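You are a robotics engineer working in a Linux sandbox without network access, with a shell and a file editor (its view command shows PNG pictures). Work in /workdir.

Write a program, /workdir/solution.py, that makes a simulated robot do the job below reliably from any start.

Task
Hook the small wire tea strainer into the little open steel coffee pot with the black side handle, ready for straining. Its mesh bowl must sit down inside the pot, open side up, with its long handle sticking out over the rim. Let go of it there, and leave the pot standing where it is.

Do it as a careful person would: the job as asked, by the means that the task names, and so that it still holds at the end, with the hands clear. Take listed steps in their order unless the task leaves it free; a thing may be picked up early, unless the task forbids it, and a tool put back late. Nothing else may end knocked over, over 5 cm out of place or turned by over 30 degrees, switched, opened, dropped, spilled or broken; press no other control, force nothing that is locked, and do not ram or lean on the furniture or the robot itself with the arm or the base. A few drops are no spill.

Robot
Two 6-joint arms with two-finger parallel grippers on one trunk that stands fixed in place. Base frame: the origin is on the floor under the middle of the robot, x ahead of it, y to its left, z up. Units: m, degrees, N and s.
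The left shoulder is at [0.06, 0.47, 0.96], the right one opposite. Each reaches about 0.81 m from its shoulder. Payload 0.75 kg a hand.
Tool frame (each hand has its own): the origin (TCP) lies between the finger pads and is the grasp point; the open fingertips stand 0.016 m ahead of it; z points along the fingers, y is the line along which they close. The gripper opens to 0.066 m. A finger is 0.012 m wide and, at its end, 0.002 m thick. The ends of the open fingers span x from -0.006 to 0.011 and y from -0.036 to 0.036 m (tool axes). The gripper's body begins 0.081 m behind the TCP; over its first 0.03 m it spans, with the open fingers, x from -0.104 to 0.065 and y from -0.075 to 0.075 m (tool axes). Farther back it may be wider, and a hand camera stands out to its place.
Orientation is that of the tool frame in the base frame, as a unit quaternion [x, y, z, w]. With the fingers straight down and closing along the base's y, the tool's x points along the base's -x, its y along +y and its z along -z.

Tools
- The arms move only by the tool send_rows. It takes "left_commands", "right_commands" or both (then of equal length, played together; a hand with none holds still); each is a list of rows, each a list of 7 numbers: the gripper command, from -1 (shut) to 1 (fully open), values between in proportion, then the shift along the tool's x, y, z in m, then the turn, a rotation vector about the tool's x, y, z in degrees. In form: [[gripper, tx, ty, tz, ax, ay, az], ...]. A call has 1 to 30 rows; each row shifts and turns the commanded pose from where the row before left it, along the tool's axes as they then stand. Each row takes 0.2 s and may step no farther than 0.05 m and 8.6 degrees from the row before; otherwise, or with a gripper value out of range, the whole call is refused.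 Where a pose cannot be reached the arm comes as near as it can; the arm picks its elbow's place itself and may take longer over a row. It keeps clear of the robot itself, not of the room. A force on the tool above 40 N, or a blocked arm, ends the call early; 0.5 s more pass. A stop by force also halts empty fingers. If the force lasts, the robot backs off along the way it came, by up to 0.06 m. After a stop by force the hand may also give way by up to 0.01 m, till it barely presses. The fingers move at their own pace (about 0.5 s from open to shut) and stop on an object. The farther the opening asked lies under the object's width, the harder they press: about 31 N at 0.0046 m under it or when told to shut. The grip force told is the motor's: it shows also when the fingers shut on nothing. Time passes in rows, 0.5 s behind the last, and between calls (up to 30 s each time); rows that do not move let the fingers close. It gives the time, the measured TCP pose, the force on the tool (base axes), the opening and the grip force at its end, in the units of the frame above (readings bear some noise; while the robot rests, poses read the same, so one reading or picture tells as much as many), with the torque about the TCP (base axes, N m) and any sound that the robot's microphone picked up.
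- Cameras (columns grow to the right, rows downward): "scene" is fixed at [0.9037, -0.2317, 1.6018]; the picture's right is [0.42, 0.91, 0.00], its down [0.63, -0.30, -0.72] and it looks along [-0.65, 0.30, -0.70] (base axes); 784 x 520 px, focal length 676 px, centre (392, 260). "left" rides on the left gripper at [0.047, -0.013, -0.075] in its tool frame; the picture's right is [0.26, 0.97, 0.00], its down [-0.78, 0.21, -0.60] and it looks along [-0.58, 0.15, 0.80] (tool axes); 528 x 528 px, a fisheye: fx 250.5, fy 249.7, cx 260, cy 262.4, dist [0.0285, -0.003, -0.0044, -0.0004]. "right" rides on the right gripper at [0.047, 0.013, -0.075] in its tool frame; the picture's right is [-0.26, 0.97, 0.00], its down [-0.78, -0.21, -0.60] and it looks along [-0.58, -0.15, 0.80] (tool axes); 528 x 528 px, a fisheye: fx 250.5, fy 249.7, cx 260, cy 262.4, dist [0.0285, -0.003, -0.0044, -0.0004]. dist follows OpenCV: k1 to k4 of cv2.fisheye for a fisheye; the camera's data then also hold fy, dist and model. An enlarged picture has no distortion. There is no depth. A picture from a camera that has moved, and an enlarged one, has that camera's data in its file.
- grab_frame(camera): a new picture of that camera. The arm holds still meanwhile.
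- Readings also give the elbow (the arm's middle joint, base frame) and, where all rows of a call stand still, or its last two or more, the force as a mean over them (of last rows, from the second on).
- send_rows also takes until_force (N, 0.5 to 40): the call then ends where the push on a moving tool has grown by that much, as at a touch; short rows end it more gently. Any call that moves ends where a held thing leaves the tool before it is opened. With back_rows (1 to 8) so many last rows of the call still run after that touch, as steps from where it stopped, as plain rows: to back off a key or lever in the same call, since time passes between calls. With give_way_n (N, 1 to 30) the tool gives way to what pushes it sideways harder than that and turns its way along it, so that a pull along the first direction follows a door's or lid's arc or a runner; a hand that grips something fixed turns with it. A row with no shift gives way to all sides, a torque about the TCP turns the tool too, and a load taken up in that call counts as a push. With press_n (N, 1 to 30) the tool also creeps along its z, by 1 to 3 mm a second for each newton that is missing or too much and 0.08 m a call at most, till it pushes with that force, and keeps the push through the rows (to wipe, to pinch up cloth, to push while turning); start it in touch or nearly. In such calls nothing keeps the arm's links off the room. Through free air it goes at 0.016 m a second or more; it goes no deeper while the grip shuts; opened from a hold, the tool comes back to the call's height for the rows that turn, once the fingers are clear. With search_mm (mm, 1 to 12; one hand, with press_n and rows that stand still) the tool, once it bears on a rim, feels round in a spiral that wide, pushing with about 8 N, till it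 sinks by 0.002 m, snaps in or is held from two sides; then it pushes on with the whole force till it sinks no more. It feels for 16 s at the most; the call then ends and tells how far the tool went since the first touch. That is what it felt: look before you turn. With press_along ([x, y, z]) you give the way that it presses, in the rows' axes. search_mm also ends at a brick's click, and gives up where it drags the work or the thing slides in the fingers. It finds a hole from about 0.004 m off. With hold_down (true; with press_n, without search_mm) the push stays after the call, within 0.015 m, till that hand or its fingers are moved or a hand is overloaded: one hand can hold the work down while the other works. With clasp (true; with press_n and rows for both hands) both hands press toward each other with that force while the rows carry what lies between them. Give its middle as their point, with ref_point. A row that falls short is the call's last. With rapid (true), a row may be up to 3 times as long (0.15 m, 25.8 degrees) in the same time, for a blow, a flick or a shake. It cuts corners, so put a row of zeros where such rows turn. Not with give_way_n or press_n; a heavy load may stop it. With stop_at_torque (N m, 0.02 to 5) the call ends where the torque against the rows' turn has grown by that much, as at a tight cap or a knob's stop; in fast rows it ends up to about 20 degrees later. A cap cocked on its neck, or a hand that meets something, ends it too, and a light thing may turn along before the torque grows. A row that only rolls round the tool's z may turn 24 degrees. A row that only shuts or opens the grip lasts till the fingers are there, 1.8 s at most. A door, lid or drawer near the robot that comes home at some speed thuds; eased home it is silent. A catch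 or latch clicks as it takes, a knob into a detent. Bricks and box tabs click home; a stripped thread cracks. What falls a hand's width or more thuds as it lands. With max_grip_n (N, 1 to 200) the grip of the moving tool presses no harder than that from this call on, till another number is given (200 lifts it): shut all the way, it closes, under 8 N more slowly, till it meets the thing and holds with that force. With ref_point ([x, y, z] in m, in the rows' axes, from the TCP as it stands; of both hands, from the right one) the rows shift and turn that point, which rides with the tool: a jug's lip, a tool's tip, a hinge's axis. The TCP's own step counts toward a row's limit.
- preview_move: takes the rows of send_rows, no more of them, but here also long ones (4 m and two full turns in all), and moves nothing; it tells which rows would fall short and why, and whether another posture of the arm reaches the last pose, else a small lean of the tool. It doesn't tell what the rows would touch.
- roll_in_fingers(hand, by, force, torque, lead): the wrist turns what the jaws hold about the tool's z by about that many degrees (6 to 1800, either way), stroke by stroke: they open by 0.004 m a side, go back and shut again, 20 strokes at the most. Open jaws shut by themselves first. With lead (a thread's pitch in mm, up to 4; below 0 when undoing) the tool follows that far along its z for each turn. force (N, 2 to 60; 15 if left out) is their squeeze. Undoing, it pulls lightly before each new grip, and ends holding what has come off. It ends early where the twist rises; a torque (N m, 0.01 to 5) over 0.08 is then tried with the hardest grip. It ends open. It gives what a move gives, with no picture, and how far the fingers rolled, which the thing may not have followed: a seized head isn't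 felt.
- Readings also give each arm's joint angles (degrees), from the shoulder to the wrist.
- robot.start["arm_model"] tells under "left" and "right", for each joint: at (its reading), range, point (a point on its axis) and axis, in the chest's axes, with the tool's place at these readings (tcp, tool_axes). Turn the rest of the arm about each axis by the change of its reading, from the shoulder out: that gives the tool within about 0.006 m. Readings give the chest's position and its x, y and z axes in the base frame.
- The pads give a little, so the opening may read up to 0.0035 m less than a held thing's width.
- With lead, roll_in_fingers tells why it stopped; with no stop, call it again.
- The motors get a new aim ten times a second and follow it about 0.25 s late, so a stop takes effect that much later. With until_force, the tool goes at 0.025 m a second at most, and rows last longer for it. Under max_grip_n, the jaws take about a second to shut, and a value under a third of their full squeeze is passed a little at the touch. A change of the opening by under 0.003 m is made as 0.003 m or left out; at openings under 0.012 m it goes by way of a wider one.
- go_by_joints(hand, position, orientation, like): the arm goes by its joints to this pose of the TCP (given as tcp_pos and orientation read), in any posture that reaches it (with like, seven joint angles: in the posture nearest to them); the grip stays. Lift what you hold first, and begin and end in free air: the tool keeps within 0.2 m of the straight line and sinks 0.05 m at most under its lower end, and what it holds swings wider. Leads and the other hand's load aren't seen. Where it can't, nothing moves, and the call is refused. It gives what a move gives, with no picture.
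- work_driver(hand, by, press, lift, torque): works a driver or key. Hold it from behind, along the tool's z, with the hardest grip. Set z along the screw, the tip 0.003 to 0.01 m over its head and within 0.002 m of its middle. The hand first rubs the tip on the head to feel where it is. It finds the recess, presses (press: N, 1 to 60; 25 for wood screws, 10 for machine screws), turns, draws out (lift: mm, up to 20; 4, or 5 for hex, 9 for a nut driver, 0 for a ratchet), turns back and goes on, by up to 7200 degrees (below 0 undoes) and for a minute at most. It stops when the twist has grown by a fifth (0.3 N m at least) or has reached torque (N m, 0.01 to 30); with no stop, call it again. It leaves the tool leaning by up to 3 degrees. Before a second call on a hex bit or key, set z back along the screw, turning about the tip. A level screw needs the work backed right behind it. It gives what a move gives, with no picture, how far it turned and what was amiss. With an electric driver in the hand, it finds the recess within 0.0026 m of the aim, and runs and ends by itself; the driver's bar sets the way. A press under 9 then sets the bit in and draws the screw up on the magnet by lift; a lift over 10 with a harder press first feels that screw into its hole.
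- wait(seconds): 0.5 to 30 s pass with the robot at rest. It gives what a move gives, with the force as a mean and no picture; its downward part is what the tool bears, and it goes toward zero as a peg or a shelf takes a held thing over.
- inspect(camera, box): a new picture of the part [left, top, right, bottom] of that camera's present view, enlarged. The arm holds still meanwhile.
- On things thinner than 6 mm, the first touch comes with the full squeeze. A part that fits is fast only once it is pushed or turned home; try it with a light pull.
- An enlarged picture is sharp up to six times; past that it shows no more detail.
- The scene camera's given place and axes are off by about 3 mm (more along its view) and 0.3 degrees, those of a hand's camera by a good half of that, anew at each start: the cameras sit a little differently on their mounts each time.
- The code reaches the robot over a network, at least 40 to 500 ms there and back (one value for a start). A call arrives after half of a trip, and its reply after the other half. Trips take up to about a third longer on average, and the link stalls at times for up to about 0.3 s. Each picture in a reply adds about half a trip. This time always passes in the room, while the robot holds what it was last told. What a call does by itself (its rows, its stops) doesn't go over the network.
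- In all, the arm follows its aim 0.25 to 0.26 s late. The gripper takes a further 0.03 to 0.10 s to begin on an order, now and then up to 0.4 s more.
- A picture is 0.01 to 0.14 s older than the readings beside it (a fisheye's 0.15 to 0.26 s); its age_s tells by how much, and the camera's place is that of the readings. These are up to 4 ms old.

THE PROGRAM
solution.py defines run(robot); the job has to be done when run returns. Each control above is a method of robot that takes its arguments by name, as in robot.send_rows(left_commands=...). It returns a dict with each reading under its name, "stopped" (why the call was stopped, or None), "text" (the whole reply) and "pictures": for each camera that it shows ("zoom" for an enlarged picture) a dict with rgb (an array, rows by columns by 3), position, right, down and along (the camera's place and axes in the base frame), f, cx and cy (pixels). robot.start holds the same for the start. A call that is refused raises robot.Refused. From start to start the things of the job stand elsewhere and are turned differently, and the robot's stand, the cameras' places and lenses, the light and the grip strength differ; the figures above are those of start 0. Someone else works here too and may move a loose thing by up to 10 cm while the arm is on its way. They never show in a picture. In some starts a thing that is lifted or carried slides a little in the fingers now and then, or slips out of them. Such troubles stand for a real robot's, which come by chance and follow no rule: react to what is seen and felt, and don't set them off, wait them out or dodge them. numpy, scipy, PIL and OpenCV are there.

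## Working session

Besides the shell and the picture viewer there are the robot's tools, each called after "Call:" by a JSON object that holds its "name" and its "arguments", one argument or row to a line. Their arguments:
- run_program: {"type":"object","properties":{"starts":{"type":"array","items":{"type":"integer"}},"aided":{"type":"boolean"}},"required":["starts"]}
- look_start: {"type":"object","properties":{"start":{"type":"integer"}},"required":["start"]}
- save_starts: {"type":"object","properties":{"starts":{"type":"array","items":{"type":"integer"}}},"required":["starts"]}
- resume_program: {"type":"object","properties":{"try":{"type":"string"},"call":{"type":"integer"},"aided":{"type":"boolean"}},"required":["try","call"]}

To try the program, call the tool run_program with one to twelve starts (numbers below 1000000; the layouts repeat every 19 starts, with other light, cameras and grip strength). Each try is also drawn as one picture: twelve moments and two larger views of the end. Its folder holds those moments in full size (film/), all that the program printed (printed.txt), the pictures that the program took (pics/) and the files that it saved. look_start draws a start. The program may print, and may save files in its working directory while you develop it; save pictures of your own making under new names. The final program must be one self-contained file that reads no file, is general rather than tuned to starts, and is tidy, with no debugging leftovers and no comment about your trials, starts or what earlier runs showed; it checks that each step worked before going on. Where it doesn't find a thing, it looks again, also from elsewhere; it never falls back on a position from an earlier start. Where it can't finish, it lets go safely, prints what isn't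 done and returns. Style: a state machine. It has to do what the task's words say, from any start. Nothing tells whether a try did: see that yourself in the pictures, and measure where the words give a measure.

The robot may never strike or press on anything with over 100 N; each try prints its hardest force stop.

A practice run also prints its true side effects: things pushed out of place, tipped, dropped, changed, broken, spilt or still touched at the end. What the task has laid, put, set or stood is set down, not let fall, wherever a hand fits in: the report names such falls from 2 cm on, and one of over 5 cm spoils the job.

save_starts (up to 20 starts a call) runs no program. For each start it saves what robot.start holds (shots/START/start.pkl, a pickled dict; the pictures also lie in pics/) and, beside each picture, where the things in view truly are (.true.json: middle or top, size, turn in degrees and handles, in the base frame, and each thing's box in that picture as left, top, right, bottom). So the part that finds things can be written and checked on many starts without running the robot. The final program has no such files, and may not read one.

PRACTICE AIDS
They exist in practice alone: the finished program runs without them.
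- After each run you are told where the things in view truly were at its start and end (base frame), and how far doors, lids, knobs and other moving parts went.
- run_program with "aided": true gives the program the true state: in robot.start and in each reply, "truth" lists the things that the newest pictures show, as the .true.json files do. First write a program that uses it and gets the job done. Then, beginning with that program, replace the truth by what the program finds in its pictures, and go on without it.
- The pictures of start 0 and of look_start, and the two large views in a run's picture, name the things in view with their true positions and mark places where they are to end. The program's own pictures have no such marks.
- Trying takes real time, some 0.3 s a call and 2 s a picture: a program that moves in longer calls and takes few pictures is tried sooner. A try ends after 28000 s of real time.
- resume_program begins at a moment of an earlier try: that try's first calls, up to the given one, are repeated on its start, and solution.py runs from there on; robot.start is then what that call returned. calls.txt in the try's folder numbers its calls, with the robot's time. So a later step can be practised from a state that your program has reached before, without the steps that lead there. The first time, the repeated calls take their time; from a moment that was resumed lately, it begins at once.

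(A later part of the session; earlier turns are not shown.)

Call:
{"name": "run_program", "arguments": {
  "starts": [0],
  "aided": true
}}

```text
start 0: the program ran to its end; ended at 4 s after 7 calls; force stops 0; side effects: none; picture: runs/002_start0/film.png
truly, at the start (base frame, m): tea strainer middle [0.515, 0.118, 0.906], turned 155.0 degrees; coffee pot top [0.481, -0.117, 0.884], turned 86.0 degrees; little coffee pot middle [0.483, -0.086, 0.931], turned 86.0 degrees
truly, at the end (base frame, m): tea strainer middle [0.515, 0.118, 0.906], turned 155.0 degrees; coffee pot top [0.481, -0.117, 0.884], turned 86.0 degrees; little coffee pot middle [0.483, -0.086, 0.931], turned 86.0 degrees; nutcracker lever middle [0.79, 0.134, 1.054], turned to -49.9 degrees (shut -50.0, open 18.0); lever nutcracker middle [0.79, 0.11, 0.916], turned -90.0 degrees; cutlery drawer middle [0.639, 0.248, 0.72], slid to 0.0 (shut 0.0, open 0.35); walnut middle [0.761, 0.377, 0.904], turned -90.0 degrees; walnut middle [0.795, 0.345, 0.903], turned 1.0 degrees; painted plate middle [0.795, 0.38, 0.892], turned -90.0 degrees
truly, parts that move: nutcracker lever turns from -50 (shut) to 18 (open) degrees: -49.9 at the start, -49.9 to -49.9 on the way, -49.9 at the end; cutlery drawer slides from 0 (shut) to 350 (open) mm: 0 at the start, 0 to 0 on the way, 0 at the end
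ight_tcp_pos: [0.2547, -0.14, 1.1697]
right_orientation: [0.0, 1.0, -0.003, -0.003]
right_contact_force: [-5.2, -7.1, -6.8]
right_torque: [0.23, -0.21, -0.03]
right_opening: 0.0659
right_finger_force: 0.0
right_joint angles: [59.4, 10.3, 0.0, 55.1, 0.1, 115.2, 59.4]
right_elbow: [0.117, -0.373, 1.2441]
left joints allow a turn about the tool's z of: [210.0, -130.0]
chest position: [0.0001, 0.0, 0.96]
chest axes: [[1.0, 0.0, 0.0], [0.0, 1.0, 0.0], [0.0, 0.0, 1.0]] dict_keys([])
taken dict_keys(['left'])
1.17 times; it has an f, cx and cy of its own {'position': array([0.4113, 0.1235, 1.1418]), 'right': array([-0.259 ,  0.9658,  0.0107]), 'down': array([0.7797, 0.2024, 0.5925]), 'along': array([ 0.5701,  0.1618, -0.8055]), 'f': 292.1, 'cx': 288.3, 'cy': 377.4, 'age_s': 0.22, 'rgb': (528, 528, 3)}
{'stopped': None, 'text': 'left hand would fall short: row 1 (row 1: the arm is stretched; short by 0.498 m and 0.0 degrees; no clear posture reaches the last pose from here)', 'left hand would fall short': 'row 1 (row 1: the arm is stretched; short by 0.498 m and 0.0 degrees; no clear posture reaches the last pose from here)', 'truth': [{'name': 'tea strainer', 'centre': [0.515, 0.118, 0.906], 'size': [0.197, 0.072, 0.053], 'yaw': 155.0, 'tilt': 0, 'foot_top_z': [0.88, 0.933]}, {'name': 'coffee pot', 'top': [0.481, -0.117, 0.884], 'size': [0.056, 0.056], 'yaw': 86.0}, {'name': 'little coffee pot', 'centre': [0.483, -0.086, 0.931], 'size': [0.147, 0.08, 0.102], 'yaw': 86.0, 'tilt': 0, 'foot_top_z': [0.88, 0.982]}, {'name': 'nutcracker lever', 'centre': [0.79, 0.134, 1.054], 'handles': [[0.79, 0.082, 1.116]], 'moves': 'turns', 'axis': [1.0, 0.0, 0.0], 'pivot': [0.79, 0.23, 0.94], 'now': -49.9, 'shut_open': [-50.0, 18.0]}, {'name': 'lever nutcracker', 'centre': [0.79, 0.11, 0.916],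 'size': [0.28, 0.1, 0.072], 'yaw': -90.0, 'tilt': 0, 'foot_top_z': [0.88, 0.952]}, {'name': 'cutlery drawer', 'centre': [0.639, 0.248, 0.72], 'handles': [[0.431, 0.248, 0.742]], 'moves': 'slides', 'axis': [-1.0, 0.0, 0.0], 'now': 0.0, 'shut_open': [0.0, 0.35]}, {'name': 'walnut', 'centre': [0.761, 0.377, 0.904], 'size': [0.038, 0.032, 0.029], 'yaw': -90.0, 'tilt': 16, 'foot_top_z': [0.883, 0.924]}, {'name': 'walnut', 'centre': [0.795, 0.345, 0.903], 'size': [0.038, 0.032, 0.029], 'yaw': 1.0, 'tilt': 18, 'foot_top_z': [0.885, 0.922]}, {'name': 'painted plate', 'centre': [0.795, 0.38, 0.892], 'size': [0.18, 0.18, 0.025], 'yaw': -90.0, 'tilt': 0, 'foot_top_z': [0.88, 0.905]}], 'pictures': {}}
```

```bash
cd /workdir; ls -R runs/002_start0; cut -c1-600 runs/002_start0/printed.txt | head -60; cat runs/002_start0/calls.txt
```

```text
runs/002_start0:
calls.txt
film
film.png
pics
printed.txt
solution.py

runs/002_start0/film:
00_0s.png
01_0s.png
02_0s.png
03_0s.png
04_0s.png
05_0s.png
06_4s.png
07_4s.png
08_4s.png
09_4s.png
10_4s.png
11_4s.png

runs/002_start0/pics:
000_left.json
000_left.png
000_right.json
000_right.png
000_scene.json
000_scene.png
001_zoom.json
001_zoom.png
002_zoom.json
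002_zoom.png
003_zoom.json
003_zoom.png
005_left.json
005_left.png
006_zoom.json
006_zoom.png
[{'name': 'tea strainer', 'centre': [0.515, 0.118, 0.906], 'size': [0.197, 0.072, 0.053], 'yaw': 155.0, 'tilt': 0, 'foot_top_z': [0.88, 0.933]}, {'name': 'coffee pot', 'top': [0.481, -0.117, 0.884], 'size': [0.056, 0.056], 'yaw': 86.0}, {'name': 'little coffee pot', 'centre': [0.483, -0.086, 0.931], 'size': [0.147, 0.08, 0.102], 'yaw': 86.0, 'tilt': 0, 'foot_top_z': [0.88, 0.982]}]
tea strainer None
little coffee pot None
2.89 times; it has an f, cx and cy of its own
{'position': array([ 0.9037, -0.2317,  1.6018]), 'right': array([0.4233, 0.906 , 0.    ]), 'down': array([ 0.6326, -0.2956, -0.7158]), 'along': array([-0.6485,  0.303 , -0.6983]), 'f': 1952.9, 'cx': 42.4, 'cy': -83.8, 'age_s': 0.089, 'rgb': (520, 784, 3)}
2.89 times; it has an f, cx and cy of its own
{'position': array([ 0.9037, -0.2317,  1.6018]), 'right': array([0.4233, 0.906 , 0.    ]), 'down': array([ 0.6326, -0.2956, -0.7158]), 'along': array([-0.6485,  0.303 , -0.6983]), 'f': 1952.9, 'cx': 507.6, 'cy': -164.7, 'age_s': 0.1, 'rgb': (520, 784, 3)}
{'position': array([0.2119, 0.1194, 1.245 ]), 'right': array([-0.2584,  0.9659,  0.0096]), 'down': array([0.7764, 0.2019, 0.597 ]), 'along': array([ 0.5747,  0.1617, -0.8021]), 'f': 999.0, 'cx': 486.4, 'cy': 138.8, 'age_s': 0.207, 'rgb': (528, 528, 3)}
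clock: 2.9
left_tcp_pos: [0.4569, 0.1359, 1.0702]
left_orientation: [-0.001, 1.0, 0.0, 0.001]
left_contact_force: [-16.6, 13.8, -8.3]
left_torque: [-0.2, -0.21, 0.04]
left_opening: 0.0659
left_finger_force: 0.1
left_joint angles: [40.1, 43.6, 0.0, 19.8, -0.1, 116.4, 40.1]
left_elbow: [0.251, 0.309, 1.1361]
right_tcp_pos: [0.2547, -0.14, 1.1697]
right_orientation: [0.0, 1.0, -0.003, -0.003]
right_contact_force: [-5.2, -7.1, -6.8]
right_torque: [0.23, -0.21, -0.03]
right_opening: 0.0659
right_finger_force: 0.0
right_joint angles: [59.4, 10.3, 0.0, 55.1, 0.1, 115.2, 59.4]
right_elbow: [0.117, -0.373, 1.2441]
left joints allow a turn about the tool's z of: [210.0, -130.0]
chest position: [0.0001, 0.0, 0.96]
chest axes: [[1.0, 0.0, 0.0], [0.0, 1.0, 0.0], [0.0, 0.0, 1.0]] dict_keys([])
taken dict_keys(['left'])
1.17 times; it has an f, cx and cy of its own {'position': array([0.4113, 0.1235, 1.1418]), 'right': array([-0.259 ,  0.9658,  0.0107]), 'down': array([0.7797, 0.2024, 0.5925]), 'along': array([ 0.5701,  0.1618, -0.8055]), 'f': 292.1, 'cx': 288.3, 'cy': 377.4, 'age_s': 0.22, 'rgb': (528, 528, 3)}
{'stopped': None, 'text': 'left hand would fall short: row 1 (row 1: the arm is stretched; short by 0.498 m and 0.0 degrees; no clear posture reaches the last pose from here)', 'left hand would fall short': 'row 1 (row 1: the arm is stretched; short by 0.498 m and 0.0 degrees; no clear posture reaches the last pose from here)', 'truth': [{'name': 'tea strainer', 'centre': [0.515, 0.118, 0.906], 'size': [0.197, 0.072, 0.053], 'yaw': 155.0, 'tilt': 0, 'foot_top_z': [0.88, 0.933]}, {'name': 'coffee pot', 'top': [0.481, -0.117, 0.884], 'size': [0.056, 0.056], 'yaw': 86.0}, {'name': 'little coffee 
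1 0.2 s inspect
2 0.6 s inspect
3 1.0 s inspect
4 2.9 s send_rows
5 3.2 s grab_frame
6 3.5 s inspect
7 3.9 s preview_move
```

View /workdir/runs/002_start0/pics/001_zoom.png

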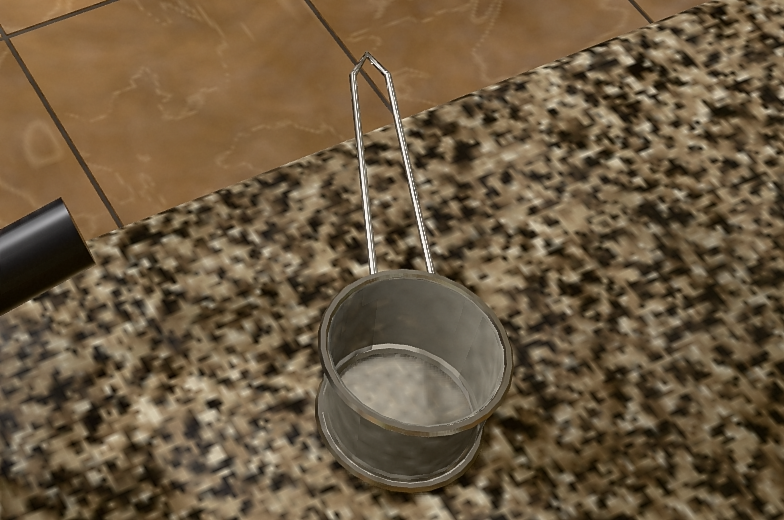

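View /workdir/runs/002_start0/pics/002_zoom.png

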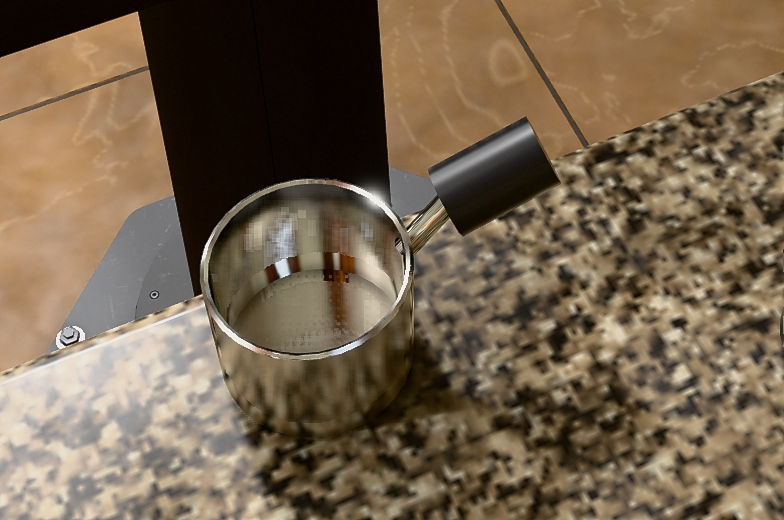

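View /workdir/runs/002_start0/pics/005_left.png

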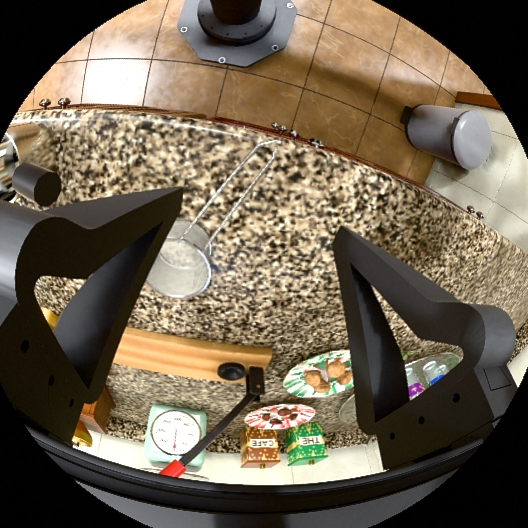

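View /workdir/runs/002_start0/pics/006_zoom.png

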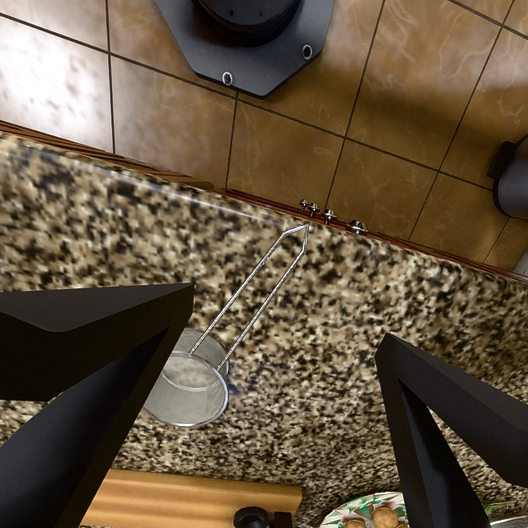

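View /workdir/runs/002_start0/film.png

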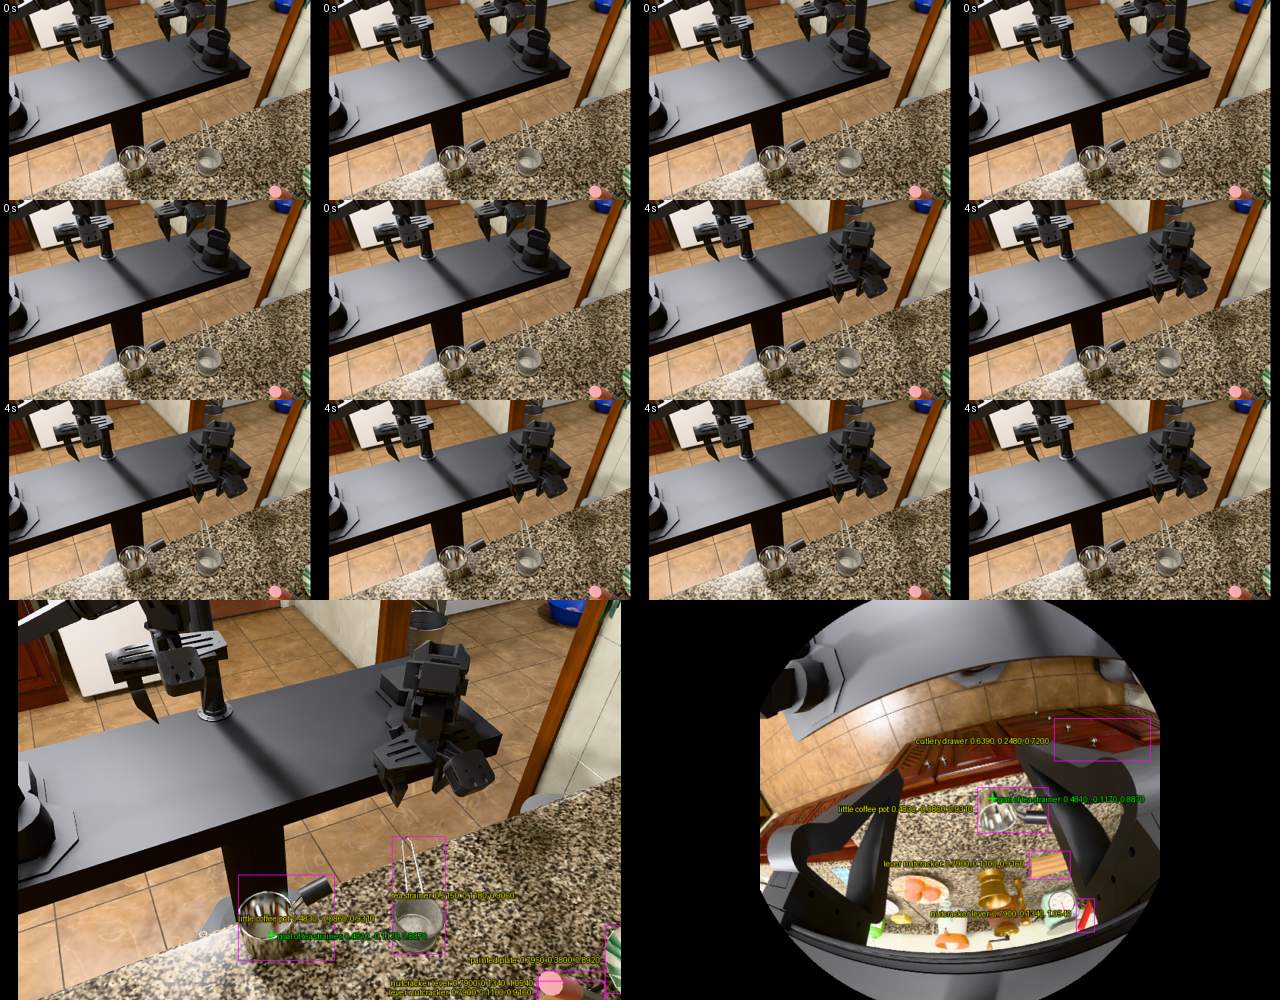

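```bash
cd /workdir; cat > solution.py <<'EOF'
import numpy as np, pickle, os, json

def run(robot):
    print(os.getcwd(), os.path.exists('/workdir/shots'))
    tr = {t['name']: t for t in robot.start['truth']}
    p = robot.start['pictures']['scene']
    def proj(X):
        d = np.array(X) - p['position']
        return p['cx'] + p['f'] * d @ p['right'] / (d @ p['along']), p['cy'] + p['f'] * d @ p['down'] / (d @ p['along']), d @ p['along']
    def zoom(X, half):
        u, v, d = proj(X)
        h = half * p['f'] / d
        w = h * 784 / 520
        u = np.clip(u, w, 784 - w); v = np.clip(v, h, 520 - h)
        r = robot.inspect(camera='scene', box=[int(u-w), int(v-h), int(u+w), int(v+h)])
        print(r['text'])
    for n, back, z in (('tea strainer', 0.0625, 0.905), ('little coffee pot', 0.031, 0.92)):
        if n not in tr: continue
        t = tr[n]
        a = np.radians(t['yaw'])
        c = np.array(t['centre']) - back * np.array([np.cos(a), np.sin(a), 0]); c[2] = z
        zoom(c, 0.06)
        zoom(t['centre'], 0.11)
EOF
```

```text
(no output)
```

Call:
{"name": "run_program", "arguments": {
  "starts": [1,5,9,11,14,18],
  "aided": true
}}

```text
start 1: the program ran to its end; ended at 0 s after 4 calls; force stops 0; side effects: none; picture: runs/003_start1/film.png
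truly, at the start (base frame, m): tea strainer middle [0.44, 0.303, 0.906], turned 95.0 degrees; coffee pot top [0.437, 0.039, 0.884], turned -2.0 degrees; little coffee pot middle [0.468, 0.038, 0.931], turned -2.0 degrees
truly, at the end (base frame, m): tea strainer middle [0.44, 0.303, 0.906], turned 95.0 degrees; coffee pot top [0.437, 0.039, 0.884], turned -2.0 degrees; little coffee pot middle [0.468, 0.038, 0.931], turned -2.0 degrees
/workdir/runs/003_start1 True
5.91 times; it has an f, cx and cy of its own
3.21 times; it has an f, cx and cy of its own
5.98 times; it has an f, cx and cy of its own
3.17 times; it has an f, cx and cy of its own

start 5: the program ran to its end; ended at 2 s after 4 calls; force stops 0; side effects: none; picture: runs/003_start5/film.png
truly, at the start (base frame, m): tea strainer middle [0.532, 0.156, 0.906], turned 88.0 degrees; coffee pot top [0.448, -0.029, 0.884], turned -46.0 degrees; little coffee pot middle [0.47, -0.052, 0.931], turned -46.0 degrees
truly, at the end (base frame, m): tea strainer middle [0.532, 0.156, 0.906], turned 88.0 degrees; coffee pot top [0.448, -0.029, 0.884], turned -46.0 degrees; little coffee pot middle [0.47, -0.052, 0.931], turned -46.0 degrees
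/workdir/runs/003_start5 True
5.15 times; it has an f, cx and cy of its own
2.68 times; it has an f, cx and cy of its own
5.89 times; it has an f, cx and cy of its own
3.17 times; it has an f, cx and cy of its own

start 9: the program ran to its end; ended at 2 s after 4 calls; force stops 0; side effects: none; picture: runs/003_start9/film.png
truly, at the start (base frame, m): tea strainer middle [0.625, 0.174, 0.906], turned 76.0 degrees; little coffee pot middle [0.498, -0.055, 0.931], turned -162.0 degrees
truly, at the end (base frame, m): tea strainer middle [0.625, 0.174, 0.906], turned 76.0 degrees; little coffee pot middle [0.498, -0.055, 0.931], turned -162.0 degrees
/workdir/runs/003_start9 True
5.10 times; it has an f, cx and cy of its own
2.72 times; it has an f, cx and cy of its own
5.59 times; it has an f, cx and cy of its own
3.12 times; it has an f, cx and cy of its own

start 11: the program ran to its end; ended at 1 s after 4 calls; force stops 0; side effects: none; picture: runs/003_start11/film.png
truly, at the start (base frame, m): tea strainer middle [0.49, 0.217, 0.906], turned 147.0 degrees; little coffee pot middle [0.588, -0.108, 0.931], turned -128.0 degrees
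truly, at the end (base frame, m): tea strainer middle [0.49, 0.217, 0.906], turned 147.0 degrees; little coffee pot middle [0.588, -0.108, 0.931], turned -128.0 degrees
/workdir/runs/003_start11 True
6.42 times; it has an f, cx and cy of its own
3.61 times; it has an f, cx and cy of its own
4.99 times; it has an f, cx and cy of its own
2.65 times; it has an f, cx and cy of its own

start 14: the program ran to its end; ended at 2 s after 4 calls; force stops 0; side effects: none; picture: runs/003_start14/film.png
truly, at the start (base frame, m): tea strainer middle [0.549, 0.188, 0.906], turned 109.0 degrees; little coffee pot middle [0.505, -0.058, 0.931], turned 114.0 degrees
truly, at the end (base frame, m): tea strainer middle [0.549, 0.188, 0.906], turned 109.0 degrees; little coffee pot middle [0.505, -0.058, 0.931], turned 114.0 degrees
/workdir/runs/003_start14 True
5.84 times; it has an f, cx and cy of its own
3.35 times; it has an f, cx and cy of its own
4.75 times; it has an f, cx and cy of its own
2.67 times; it has an f, cx and cy of its own

start 18: the program ran to its end; ended at 1 s after 4 calls; force stops 0; side effects: none; picture: runs/003_start18/film.png
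truly, at the start (base frame, m): tea strainer middle [0.591, 0.215, 0.906], turned 108.0 degrees; little coffee pot middle [0.573, -0.04, 0.931], turned -40.0 degrees
truly, at the end (base frame, m): tea strainer middle [0.591, 0.215, 0.906], turned 108.0 degrees; little coffee pot middle [0.573, -0.04, 0.931], turned -40.0 degrees
/workdir/runs/003_start18 True
6.05 times; it has an f, cx and cy of its own
3.48 times; it has an f, cx and cy of its own
5.72 times; it has an f, cx and cy of its own
3.01 times; it has an f, cx and cy of its own
```

```bash
cd /workdir; python3 -c "
import cv2, numpy as np
for name,k in (('s','001'),('p','003')):
    a=[cv2.imread(f'runs/003_start{i}/pics/{k}_zoom.png') for i in (1,5,9,11,14,18)]
    a=[x[:,130:654] for x in a]
    cv2.imwrite(f'/tmp/{name}.png',np.vstack([np.hstack(a[:3]),np.hstack(a[3:])]))
"
```

```text
(no output)
```

View /tmp/s.png

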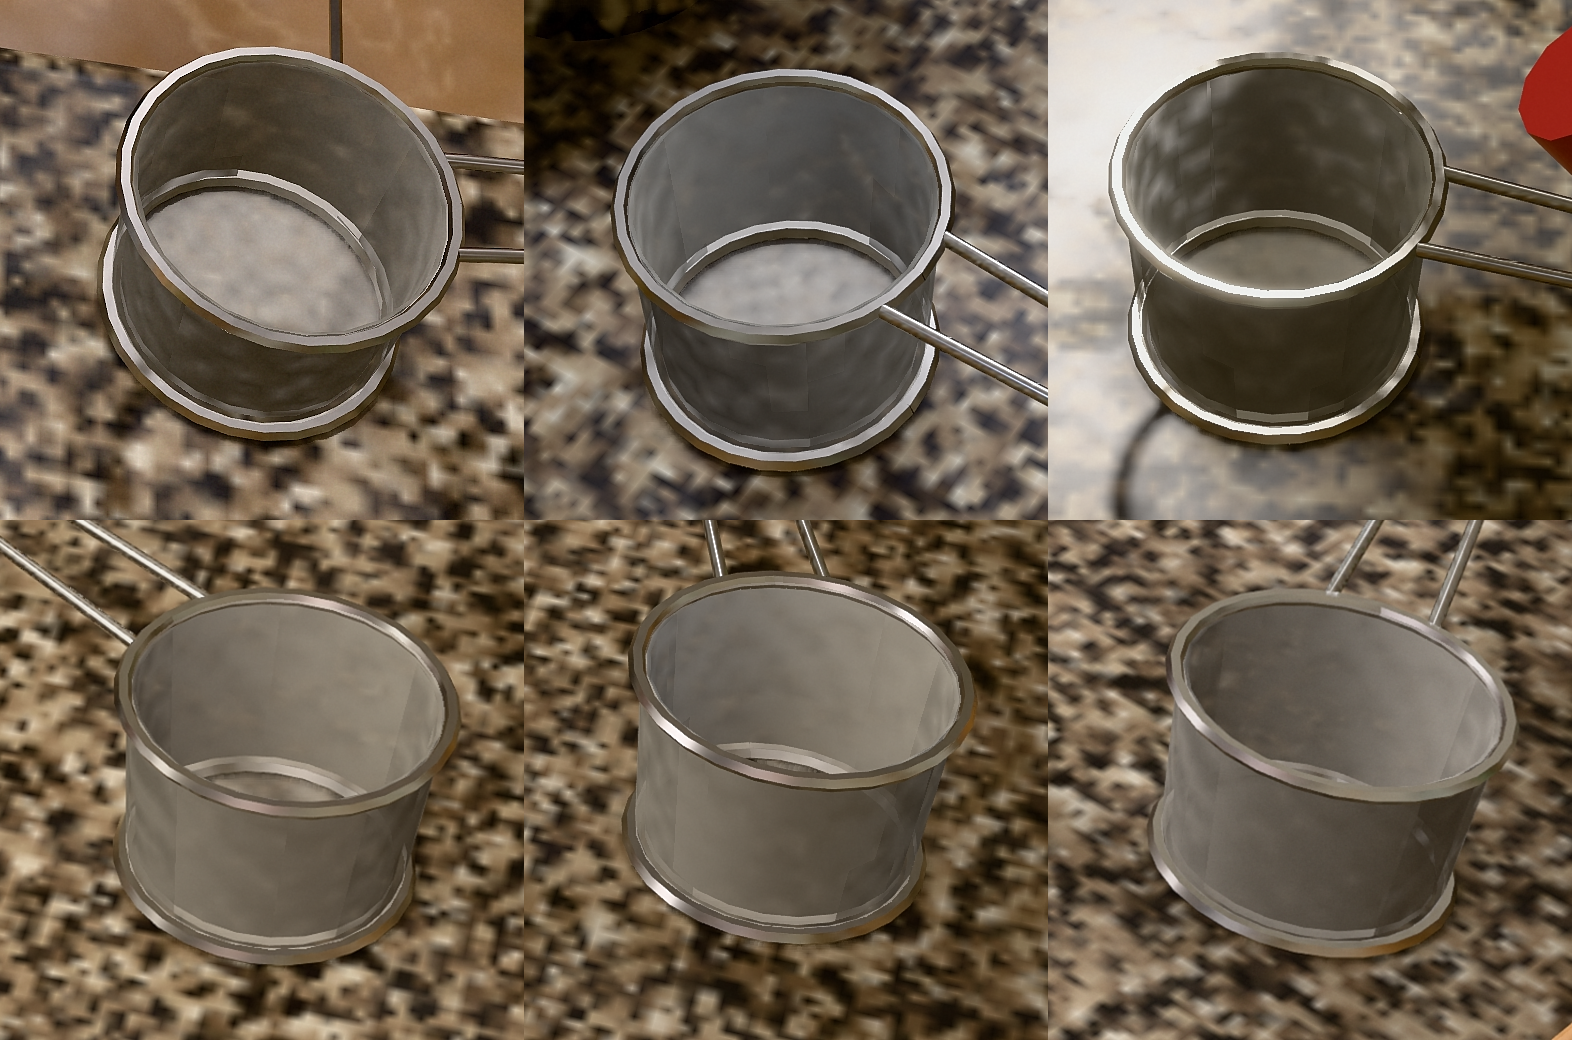

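View /tmp/p.png

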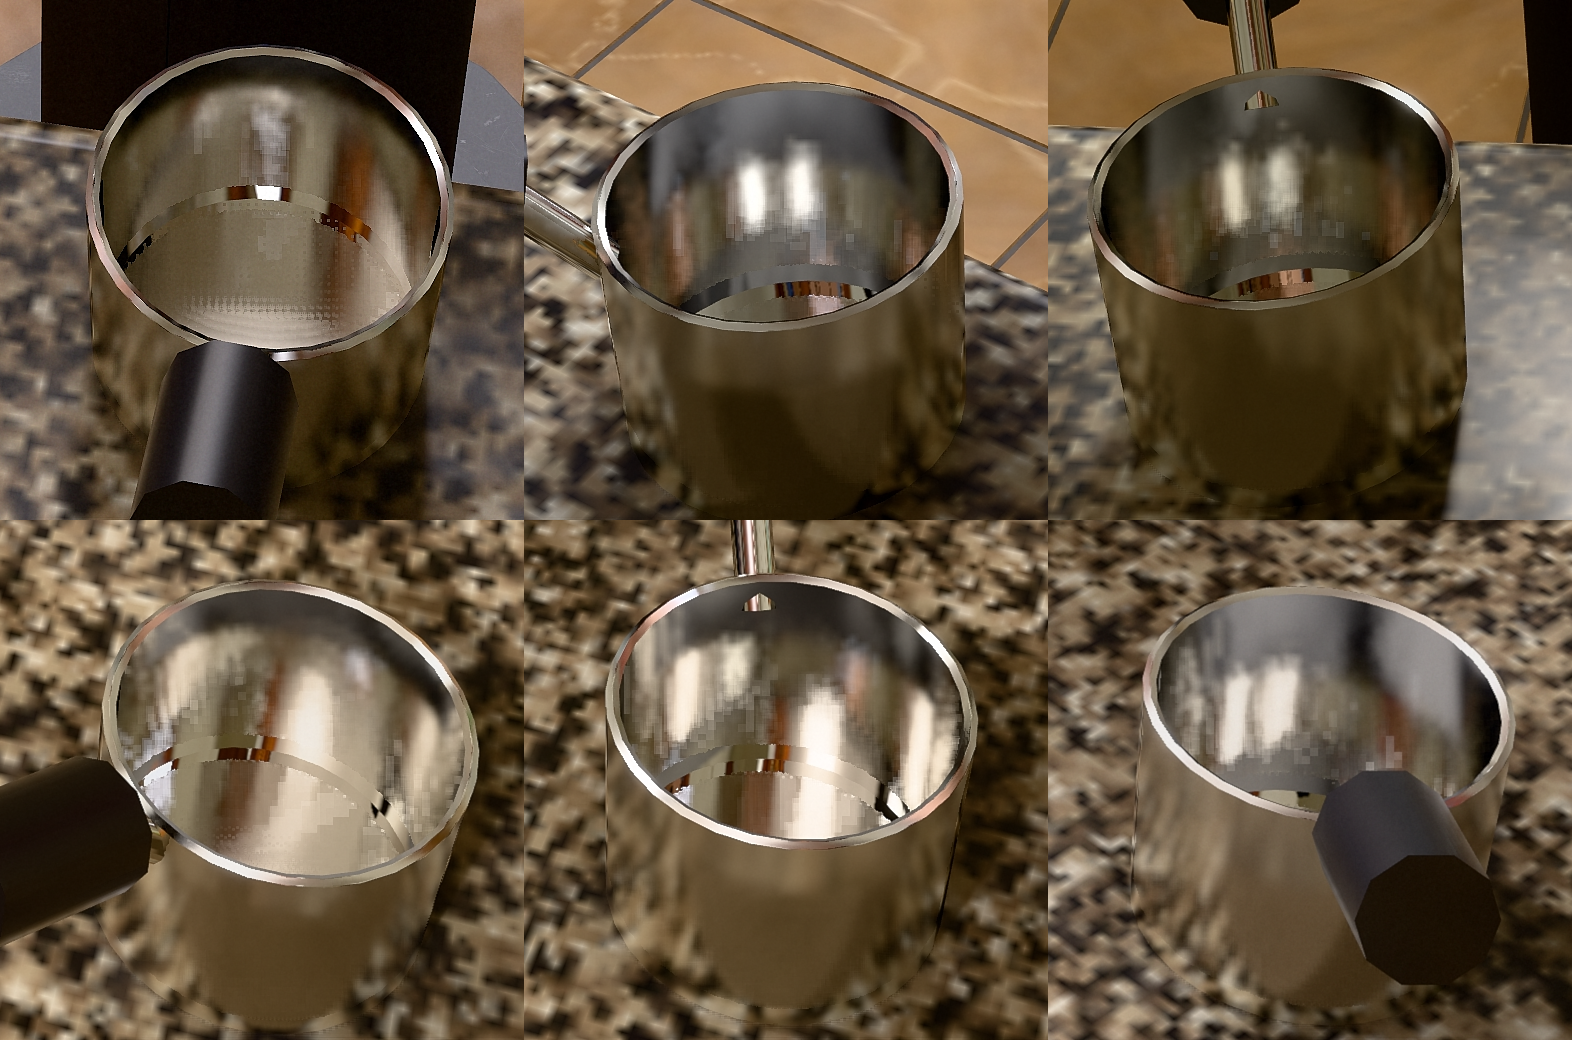

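```bash
mkdir -p /workdir/dev; cd /workdir/dev; cat > common.py <<'EOF'
import json, cv2, numpy as np, pickle
def load(path):
    j = json.load(open(path.replace('.png', '.json')))
    p = {k: (np.array(v) if isinstance(v, list) else v) for k, v in j.items()}
    p['rgb'] = cv2.imread(path)[:, :, ::-1].copy()
    return p
def proj(p, X):
    d = np.asarray(X) - p['position']
    z = d @ p['along']
    return np.stack([p['cx'] + p['f'] * (d @ p['right']) / z, p['cy'] + p['f'] * (d @ p['down']) / z], -1)
def truth(i):
    out = {}
    for c in ('scene', 'left', 'right'):
        for t in json.load(open(f'/workdir/shots/{i}/pics/000_{c}.true.json'))['things']:
            out[t['name']] = t
    return out
def poses(i):
    t = truth(i % 19)
    s = t['tea strainer']; a = np.radians(s['yaw'])
    S = np.array(s['centre'][:2]) - 0.0625 * np.array([np.cos(a), np.sin(a)])
    if 'coffee pot' in t:
        P = np.array(t['coffee pot']['top'][:2]); b = np.radians(t['coffee pot']['yaw'])
    elif 'little coffee pot' in t:
        q = t['little coffee pot']; b = np.radians(q['yaw'])
        P = np.array(q['centre'][:2]) - 0.0315 * np.array([np.cos(b), np.sin(b)])
    else: P, b = None, None
    return S, a, P, b
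EOF
cat > meas.py <<'EOF'
from common import *
from scipy.optimize import minimize
from scipy.ndimage import map_coordinates
import sys
def grad(p, s=1.0):
    g = np.log(p['rgb'].astype(np.float32).mean(2) + 20)
    a = cv2.GaussianBlur(g, (0, 0), s) - cv2.GaussianBlur(g, (0, 0), 2.5 * s)
    return cv2.Sobel(a, -1, 1, 0) / 8, cv2.Sobel(a, -1, 0, 1) / 8
def ringscore(p, G, c, R, rt):
    t = np.linspace(0, 2 * np.pi, 180, endpoint=False)
    X = np.stack([c[0] + R * np.cos(t), c[1] + R * np.sin(t), c[2] + 0 * t], 1)
    u = proj(p, X); T = np.roll(u, -1, 0) - np.roll(u, 1, 0); n = T[:, ::-1] * [1, -1]; n /= np.linalg.norm(n, axis=1)[:, None]
    k = p['f'] / ((X - p['position']) @ p['along'])
    s = 0
    for sg in (-1, 1):
        q = u + sg * rt * k[:, None] * n
        e = np.abs(map_coordinates(G[0], q.T[::-1], order=1) * n[:, 0] + map_coordinates(G[1], q.T[::-1], order=1) * n[:, 1])
        s += np.tanh(e / 0.04).mean()
    return s
tiles = []
for i in (1, 5, 9, 11, 14, 18):
    S, a, P, b = poses(i)
    out = []
    for name, k, C, specs in (('s', '001', S, [(0.931, 0.034, 0.0018), (0.882, 0.031, 0.0018)]), ('p', '003', P, [(0.955, 0.0388, 0.001)])):
        p = load(f'../runs/003_start{i}/pics/{k}_zoom.png')
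        G = grad(p, 1.5); G1 = grad(p, 0.8)
        im = p['rgb'][:, :, ::-1].copy()
        for z, R, rt in specs:
            best = max(((ringscore(p, G, [C[0] + dx, C[1] + dy, z], R, rt), dx, dy) for dx in np.arange(-.014, .0141, .001) for dy in np.arange(-.014, .0141, .001)))
            x = np.array([best[1], best[2], R, rt]) * 1000
            for GG in (G, G1):
                r = minimize(lambda x: -ringscore(p, GG, [C[0] + x[0] / 1e3, C[1] + x[1] / 1e3, z], x[2] / 1e3, x[3] / 1e3), x, method='Nelder-Mead', options=dict(initial_simplex=np.vstack([x, x + 0.4 * np.eye(4)])))
                x = r.x
            d = np.array([C[0], C[1], z]) - p['position']; h = d[:2] / np.linalg.norm(d[:2])
            print(i, name, z, x.round(2), round(-r.fun, 2), 'dz if centred', round(float(x[:2] @ h * -d[2] / np.linalg.norm(d[:2])), 1))
            t = np.linspace(0, 2 * np.pi, 60)
            for u in proj(p, np.stack([C[0] + x[0] / 1e3 + x[2] / 1e3 * np.cos(t), C[1] + x[1] / 1e3 + x[2] / 1e3 * np.sin(t), z + 0 * t], 1)):
                cv2.circle(im, tuple(int(round(v)) for v in u), 1, (0, 0, 255), -1)
        tiles.append(im[:, 130:654])
cv2.imwrite('/tmp/a.png', np.vstack([np.hstack(tiles[0:6:2]), np.hstack(tiles[1:6:2])]))
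EOF
python3 meas.py
```

```text
1 s 0.931 [-3.76  0.59 34.28  1.58] 1.11 dz if centred 5.9
1 s 0.882 [-4.93  1.22 31.43  1.3 ] 1.55 dz if centred 8.4
1 p 0.955 [ 4.46  0.1  39.26  0.78] 1.68 dz if centred -7.0
5 s 0.931 [ 2.97  1.24 35.38 -0.  ] 1.7 dz if centred -3.6
5 s 0.882 [ 4.46  2.05 31.62  1.68] 1.47 dz if centred -6.1
5 p 0.955 [14.34 10.82 39.33  1.07] 1.69 dz if centred -15.5
9 s 0.931 [-3.53 -8.66 34.03  1.55] 1.22 dz if centred 3.9
9 s 0.882 [-1.59 -8.92 31.73  1.11] 1.51 dz if centred 2.1
9 p 0.955 [12.15 -3.3  39.4   1.36] 1.54 dz if centred -8.9
11 s 0.931 [ 1.78  2.74 34.76  1.23] 1.06 dz if centred 2.2
11 s 0.882 [ 1.98  3.11 31.22  1.47] 1.19 dz if centred 2.7
11 p 0.955 [ 2.11 -8.97 39.02  0.7 ] 1.29 dz if centred -11.4
14 s 0.931 [-1.59  1.87 34.48  1.7 ] 1.07 dz if centred 1.5
14 s 0.882 [-1.64  2.97 30.87  1.66] 0.97 dz if centred 2.5
14 p 0.955 [ 0.09 -7.5  39.17  0.6 ] 1.58 dz if centred -7.6
18 s 0.931 [ 1.89 -0.73 34.18  1.86] 1.01 dz if centred -1.0
18 s 0.882 [ 2.22  1.69 31.07  2.01] 0.92 dz if centred 0.4
18 p 0.955 [ 7.76 -9.45 38.48  0.95] 1.26 dz if centred -9.7
```

View /tmp/a.png

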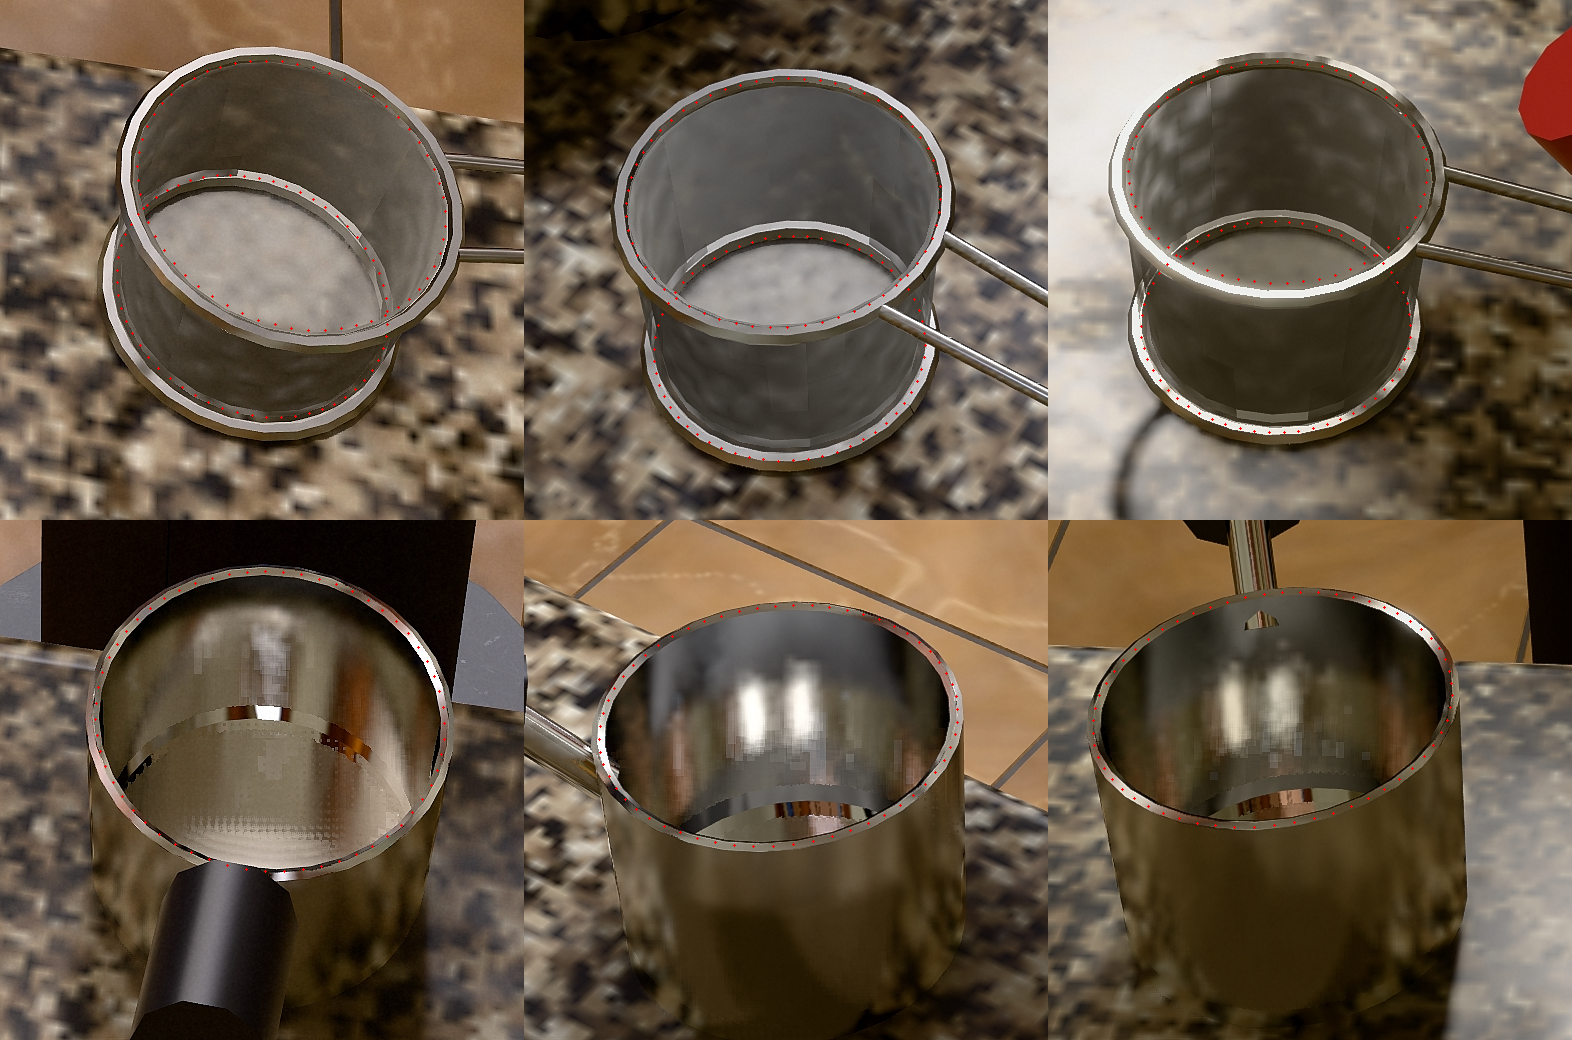

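```bash
cd /workdir/dev; cat > kin.py <<'EOF'
from common import *
from scipy.spatial.transform import Rotation as Rot
class Arm:
    def __init__(s, start, side):
        m = start['arm_model'][side]
        s.at = np.array(m['at']); s.range = np.array(m['range'])
        s.pt = np.array(m['point']) + start['chest position']; s.ax = np.array(m['axis'])
        s.tcp = np.array(m['tcp']) + start['chest position']; s.R = np.array(m['tool_axes'])
    def fk(s, q):
        R, t = np.eye(3), np.zeros(3)
        for j in range(7):
            if j == 2: continue
            Q = Rot.from_rotvec(s.ax[j] * np.radians(q[j] - s.at[j])).as_matrix()
            t = t + R @ (s.pt[j] - Q @ s.pt[j]); R = R @ Q
        return R @ s.tcp + t, R @ s.R
if __name__ == '__main__':
    st = pickle.load(open('../shots/0/start.pkl', 'rb'))
    for side in ('left', 'right'):
        a = Arm(st, side)
        print(side, Rot.from_quat(st[side + '_orientation']).as_matrix().round(4), a.R)
        print(a.fk([40.1, 43.6, 0.0, 19.8, -0.1, 116.4, 40.1]))
        for q in ([0,0,0,0,0,0,0],[0,90,0,0,0,0,0],[0,90,0,0,0,90,0],[0,0,0,90,0,0,0],[20,90,0,0,0,90,0],[0,90,0,0,20,90,0],[0,90,0,0,0,90,20]):
            p, R = a.fk(q); print(q, p.round(3), R.T.round(2).tolist())
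        print(np.linalg.norm(a.pt[3] - a.pt[1]), np.linalg.norm(a.pt[5] - a.pt[3]), np.linalg.norm(a.tcp - a.pt[5]))
EOF
python3 kin.py
```

```text
left [[-1.     0.    -0.004]
 [-0.     1.     0.008]
 [ 0.004  0.008 -1.   ]] [[-1.0e+00 -5.0e-04  3.6e-03]
 [-4.0e-04  1.0e+00  9.3e-03]
 [-3.6e-03  9.3e-03 -1.0e+00]]
(array([0.45731169, 0.13597813, 1.07080993]), array([[-0.99993682, -0.00173143,  0.01169631],
       [-0.00167777,  1.00004125, -0.00109711],
       [-0.01169023, -0.00111563, -0.99998072]]))
[0, 0, 0, 0, 0, 0, 0] [0.12 0.47 1.76] [[1.0, -0.0, 0.01], [0.0, 1.0, 0.0], [-0.01, -0.0, 1.0]]
[0, 90, 0, 0, 0, 0, 0] [0.86 0.47 0.9 ] [[0.01, -0.0, -1.0], [-0.0, 1.0, -0.0], [1.0, 0.0, 0.01]]
[0, 90, 0, 0, 0, 90, 0] [0.66  0.47  0.701] [[-1.0, -0.0, -0.01], [-0.0, 1.0, -0.0], [0.01, -0.0, -1.0]]
[0, 0, 0, 90, 0, 0, 0] [0.619 0.47  1.26 ] [[0.01, -0.0, -1.0], [-0.0, 1.0, -0.0], [1.0, 0.0, 0.01]]
[20, 90, 0, 0, 0, 90, 0] [0.624 0.265 0.701] [[-0.94, 0.34, -0.01], [0.34, 0.94, -0.0], [0.01, -0.0, -1.0]]
[0, 90, 0, 0, 20, 90, 0] [0.66  0.402 0.713] [[-1.0, -0.0, -0.01], [-0.0, 0.94, -0.34], [0.01, -0.34, -0.94]]
[0, 90, 0, 0, 0, 90, 20] [0.66  0.47  0.701] [[-0.94, -0.34, -0.01], [-0.34, 0.94, -0.0], [0.01, 0.0, -1.0]]
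0.3058771812345602 0.3000403972800996 0.1997110662932828
right [[-1.    -0.002 -0.006]
 [-0.002  1.    -0.006]
 [ 0.006 -0.006 -1.   ]] [[-1.0e+00 -9.0e-04  5.9e-03]
 [-1.0e-03  1.0e+00 -7.5e-03]
 [-5.9e-03 -7.5e-03 -1.0e+00]]
(array([ 0.45730654, -0.13597668,  1.07075463]), array([[-0.99988579,  0.00163502,  0.01617072],
       [ 0.00159581,  1.00002666,  0.00100471],
       [-0.01617616,  0.00103657, -0.99991428]]))
[0, 0, 0, 0, 0, 0, 0] [ 0.12 -0.47  1.76] [[1.0, 0.0, 0.01], [-0.0, 1.0, 0.0], [-0.01, -0.0, 1.0]]
[0, 90, 0, 0, 0, 0, 0] [ 0.86  -0.47   0.901] [[0.01, 0.0, -1.0], [0.0, 1.0, 0.0], [1.0, -0.0, 0.01]]
[0, 90, 0, 0, 0, 90, 0] [ 0.66  -0.47   0.701] [[-1.0, 0.0, -0.01], [0.0, 1.0, 0.0], [0.01, 0.0, -1.0]]
[0, 0, 0, 90, 0, 0, 0] [ 0.62 -0.47  1.26] [[0.01, 0.0, -1.0], [0.0, 1.0, 0.0], [1.0, -0.0, 0.01]]
[20, 90, 0, 0, 0, 90, 0] [ 0.624 -0.265  0.701] [[-0.94, -0.34, -0.01], [-0.34, 0.94, 0.0], [0.01, 0.0, -1.0]]
[0, 90, 0, 0, 20, 90, 0] [ 0.66  -0.402  0.713] [[-1.0, 0.01, -0.01], [0.0, 0.94, 0.34], [0.01, 0.34, -0.94]]
[0, 90, 0, 0, 0, 90, 20] [ 0.66  -0.47   0.701] [[-0.94, 0.34, -0.01], [0.34, 0.94, 0.0], [0.01, -0.0, -1.0]]
0.30583037782404804 0.30006754239670774 0.19980985961658645
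```

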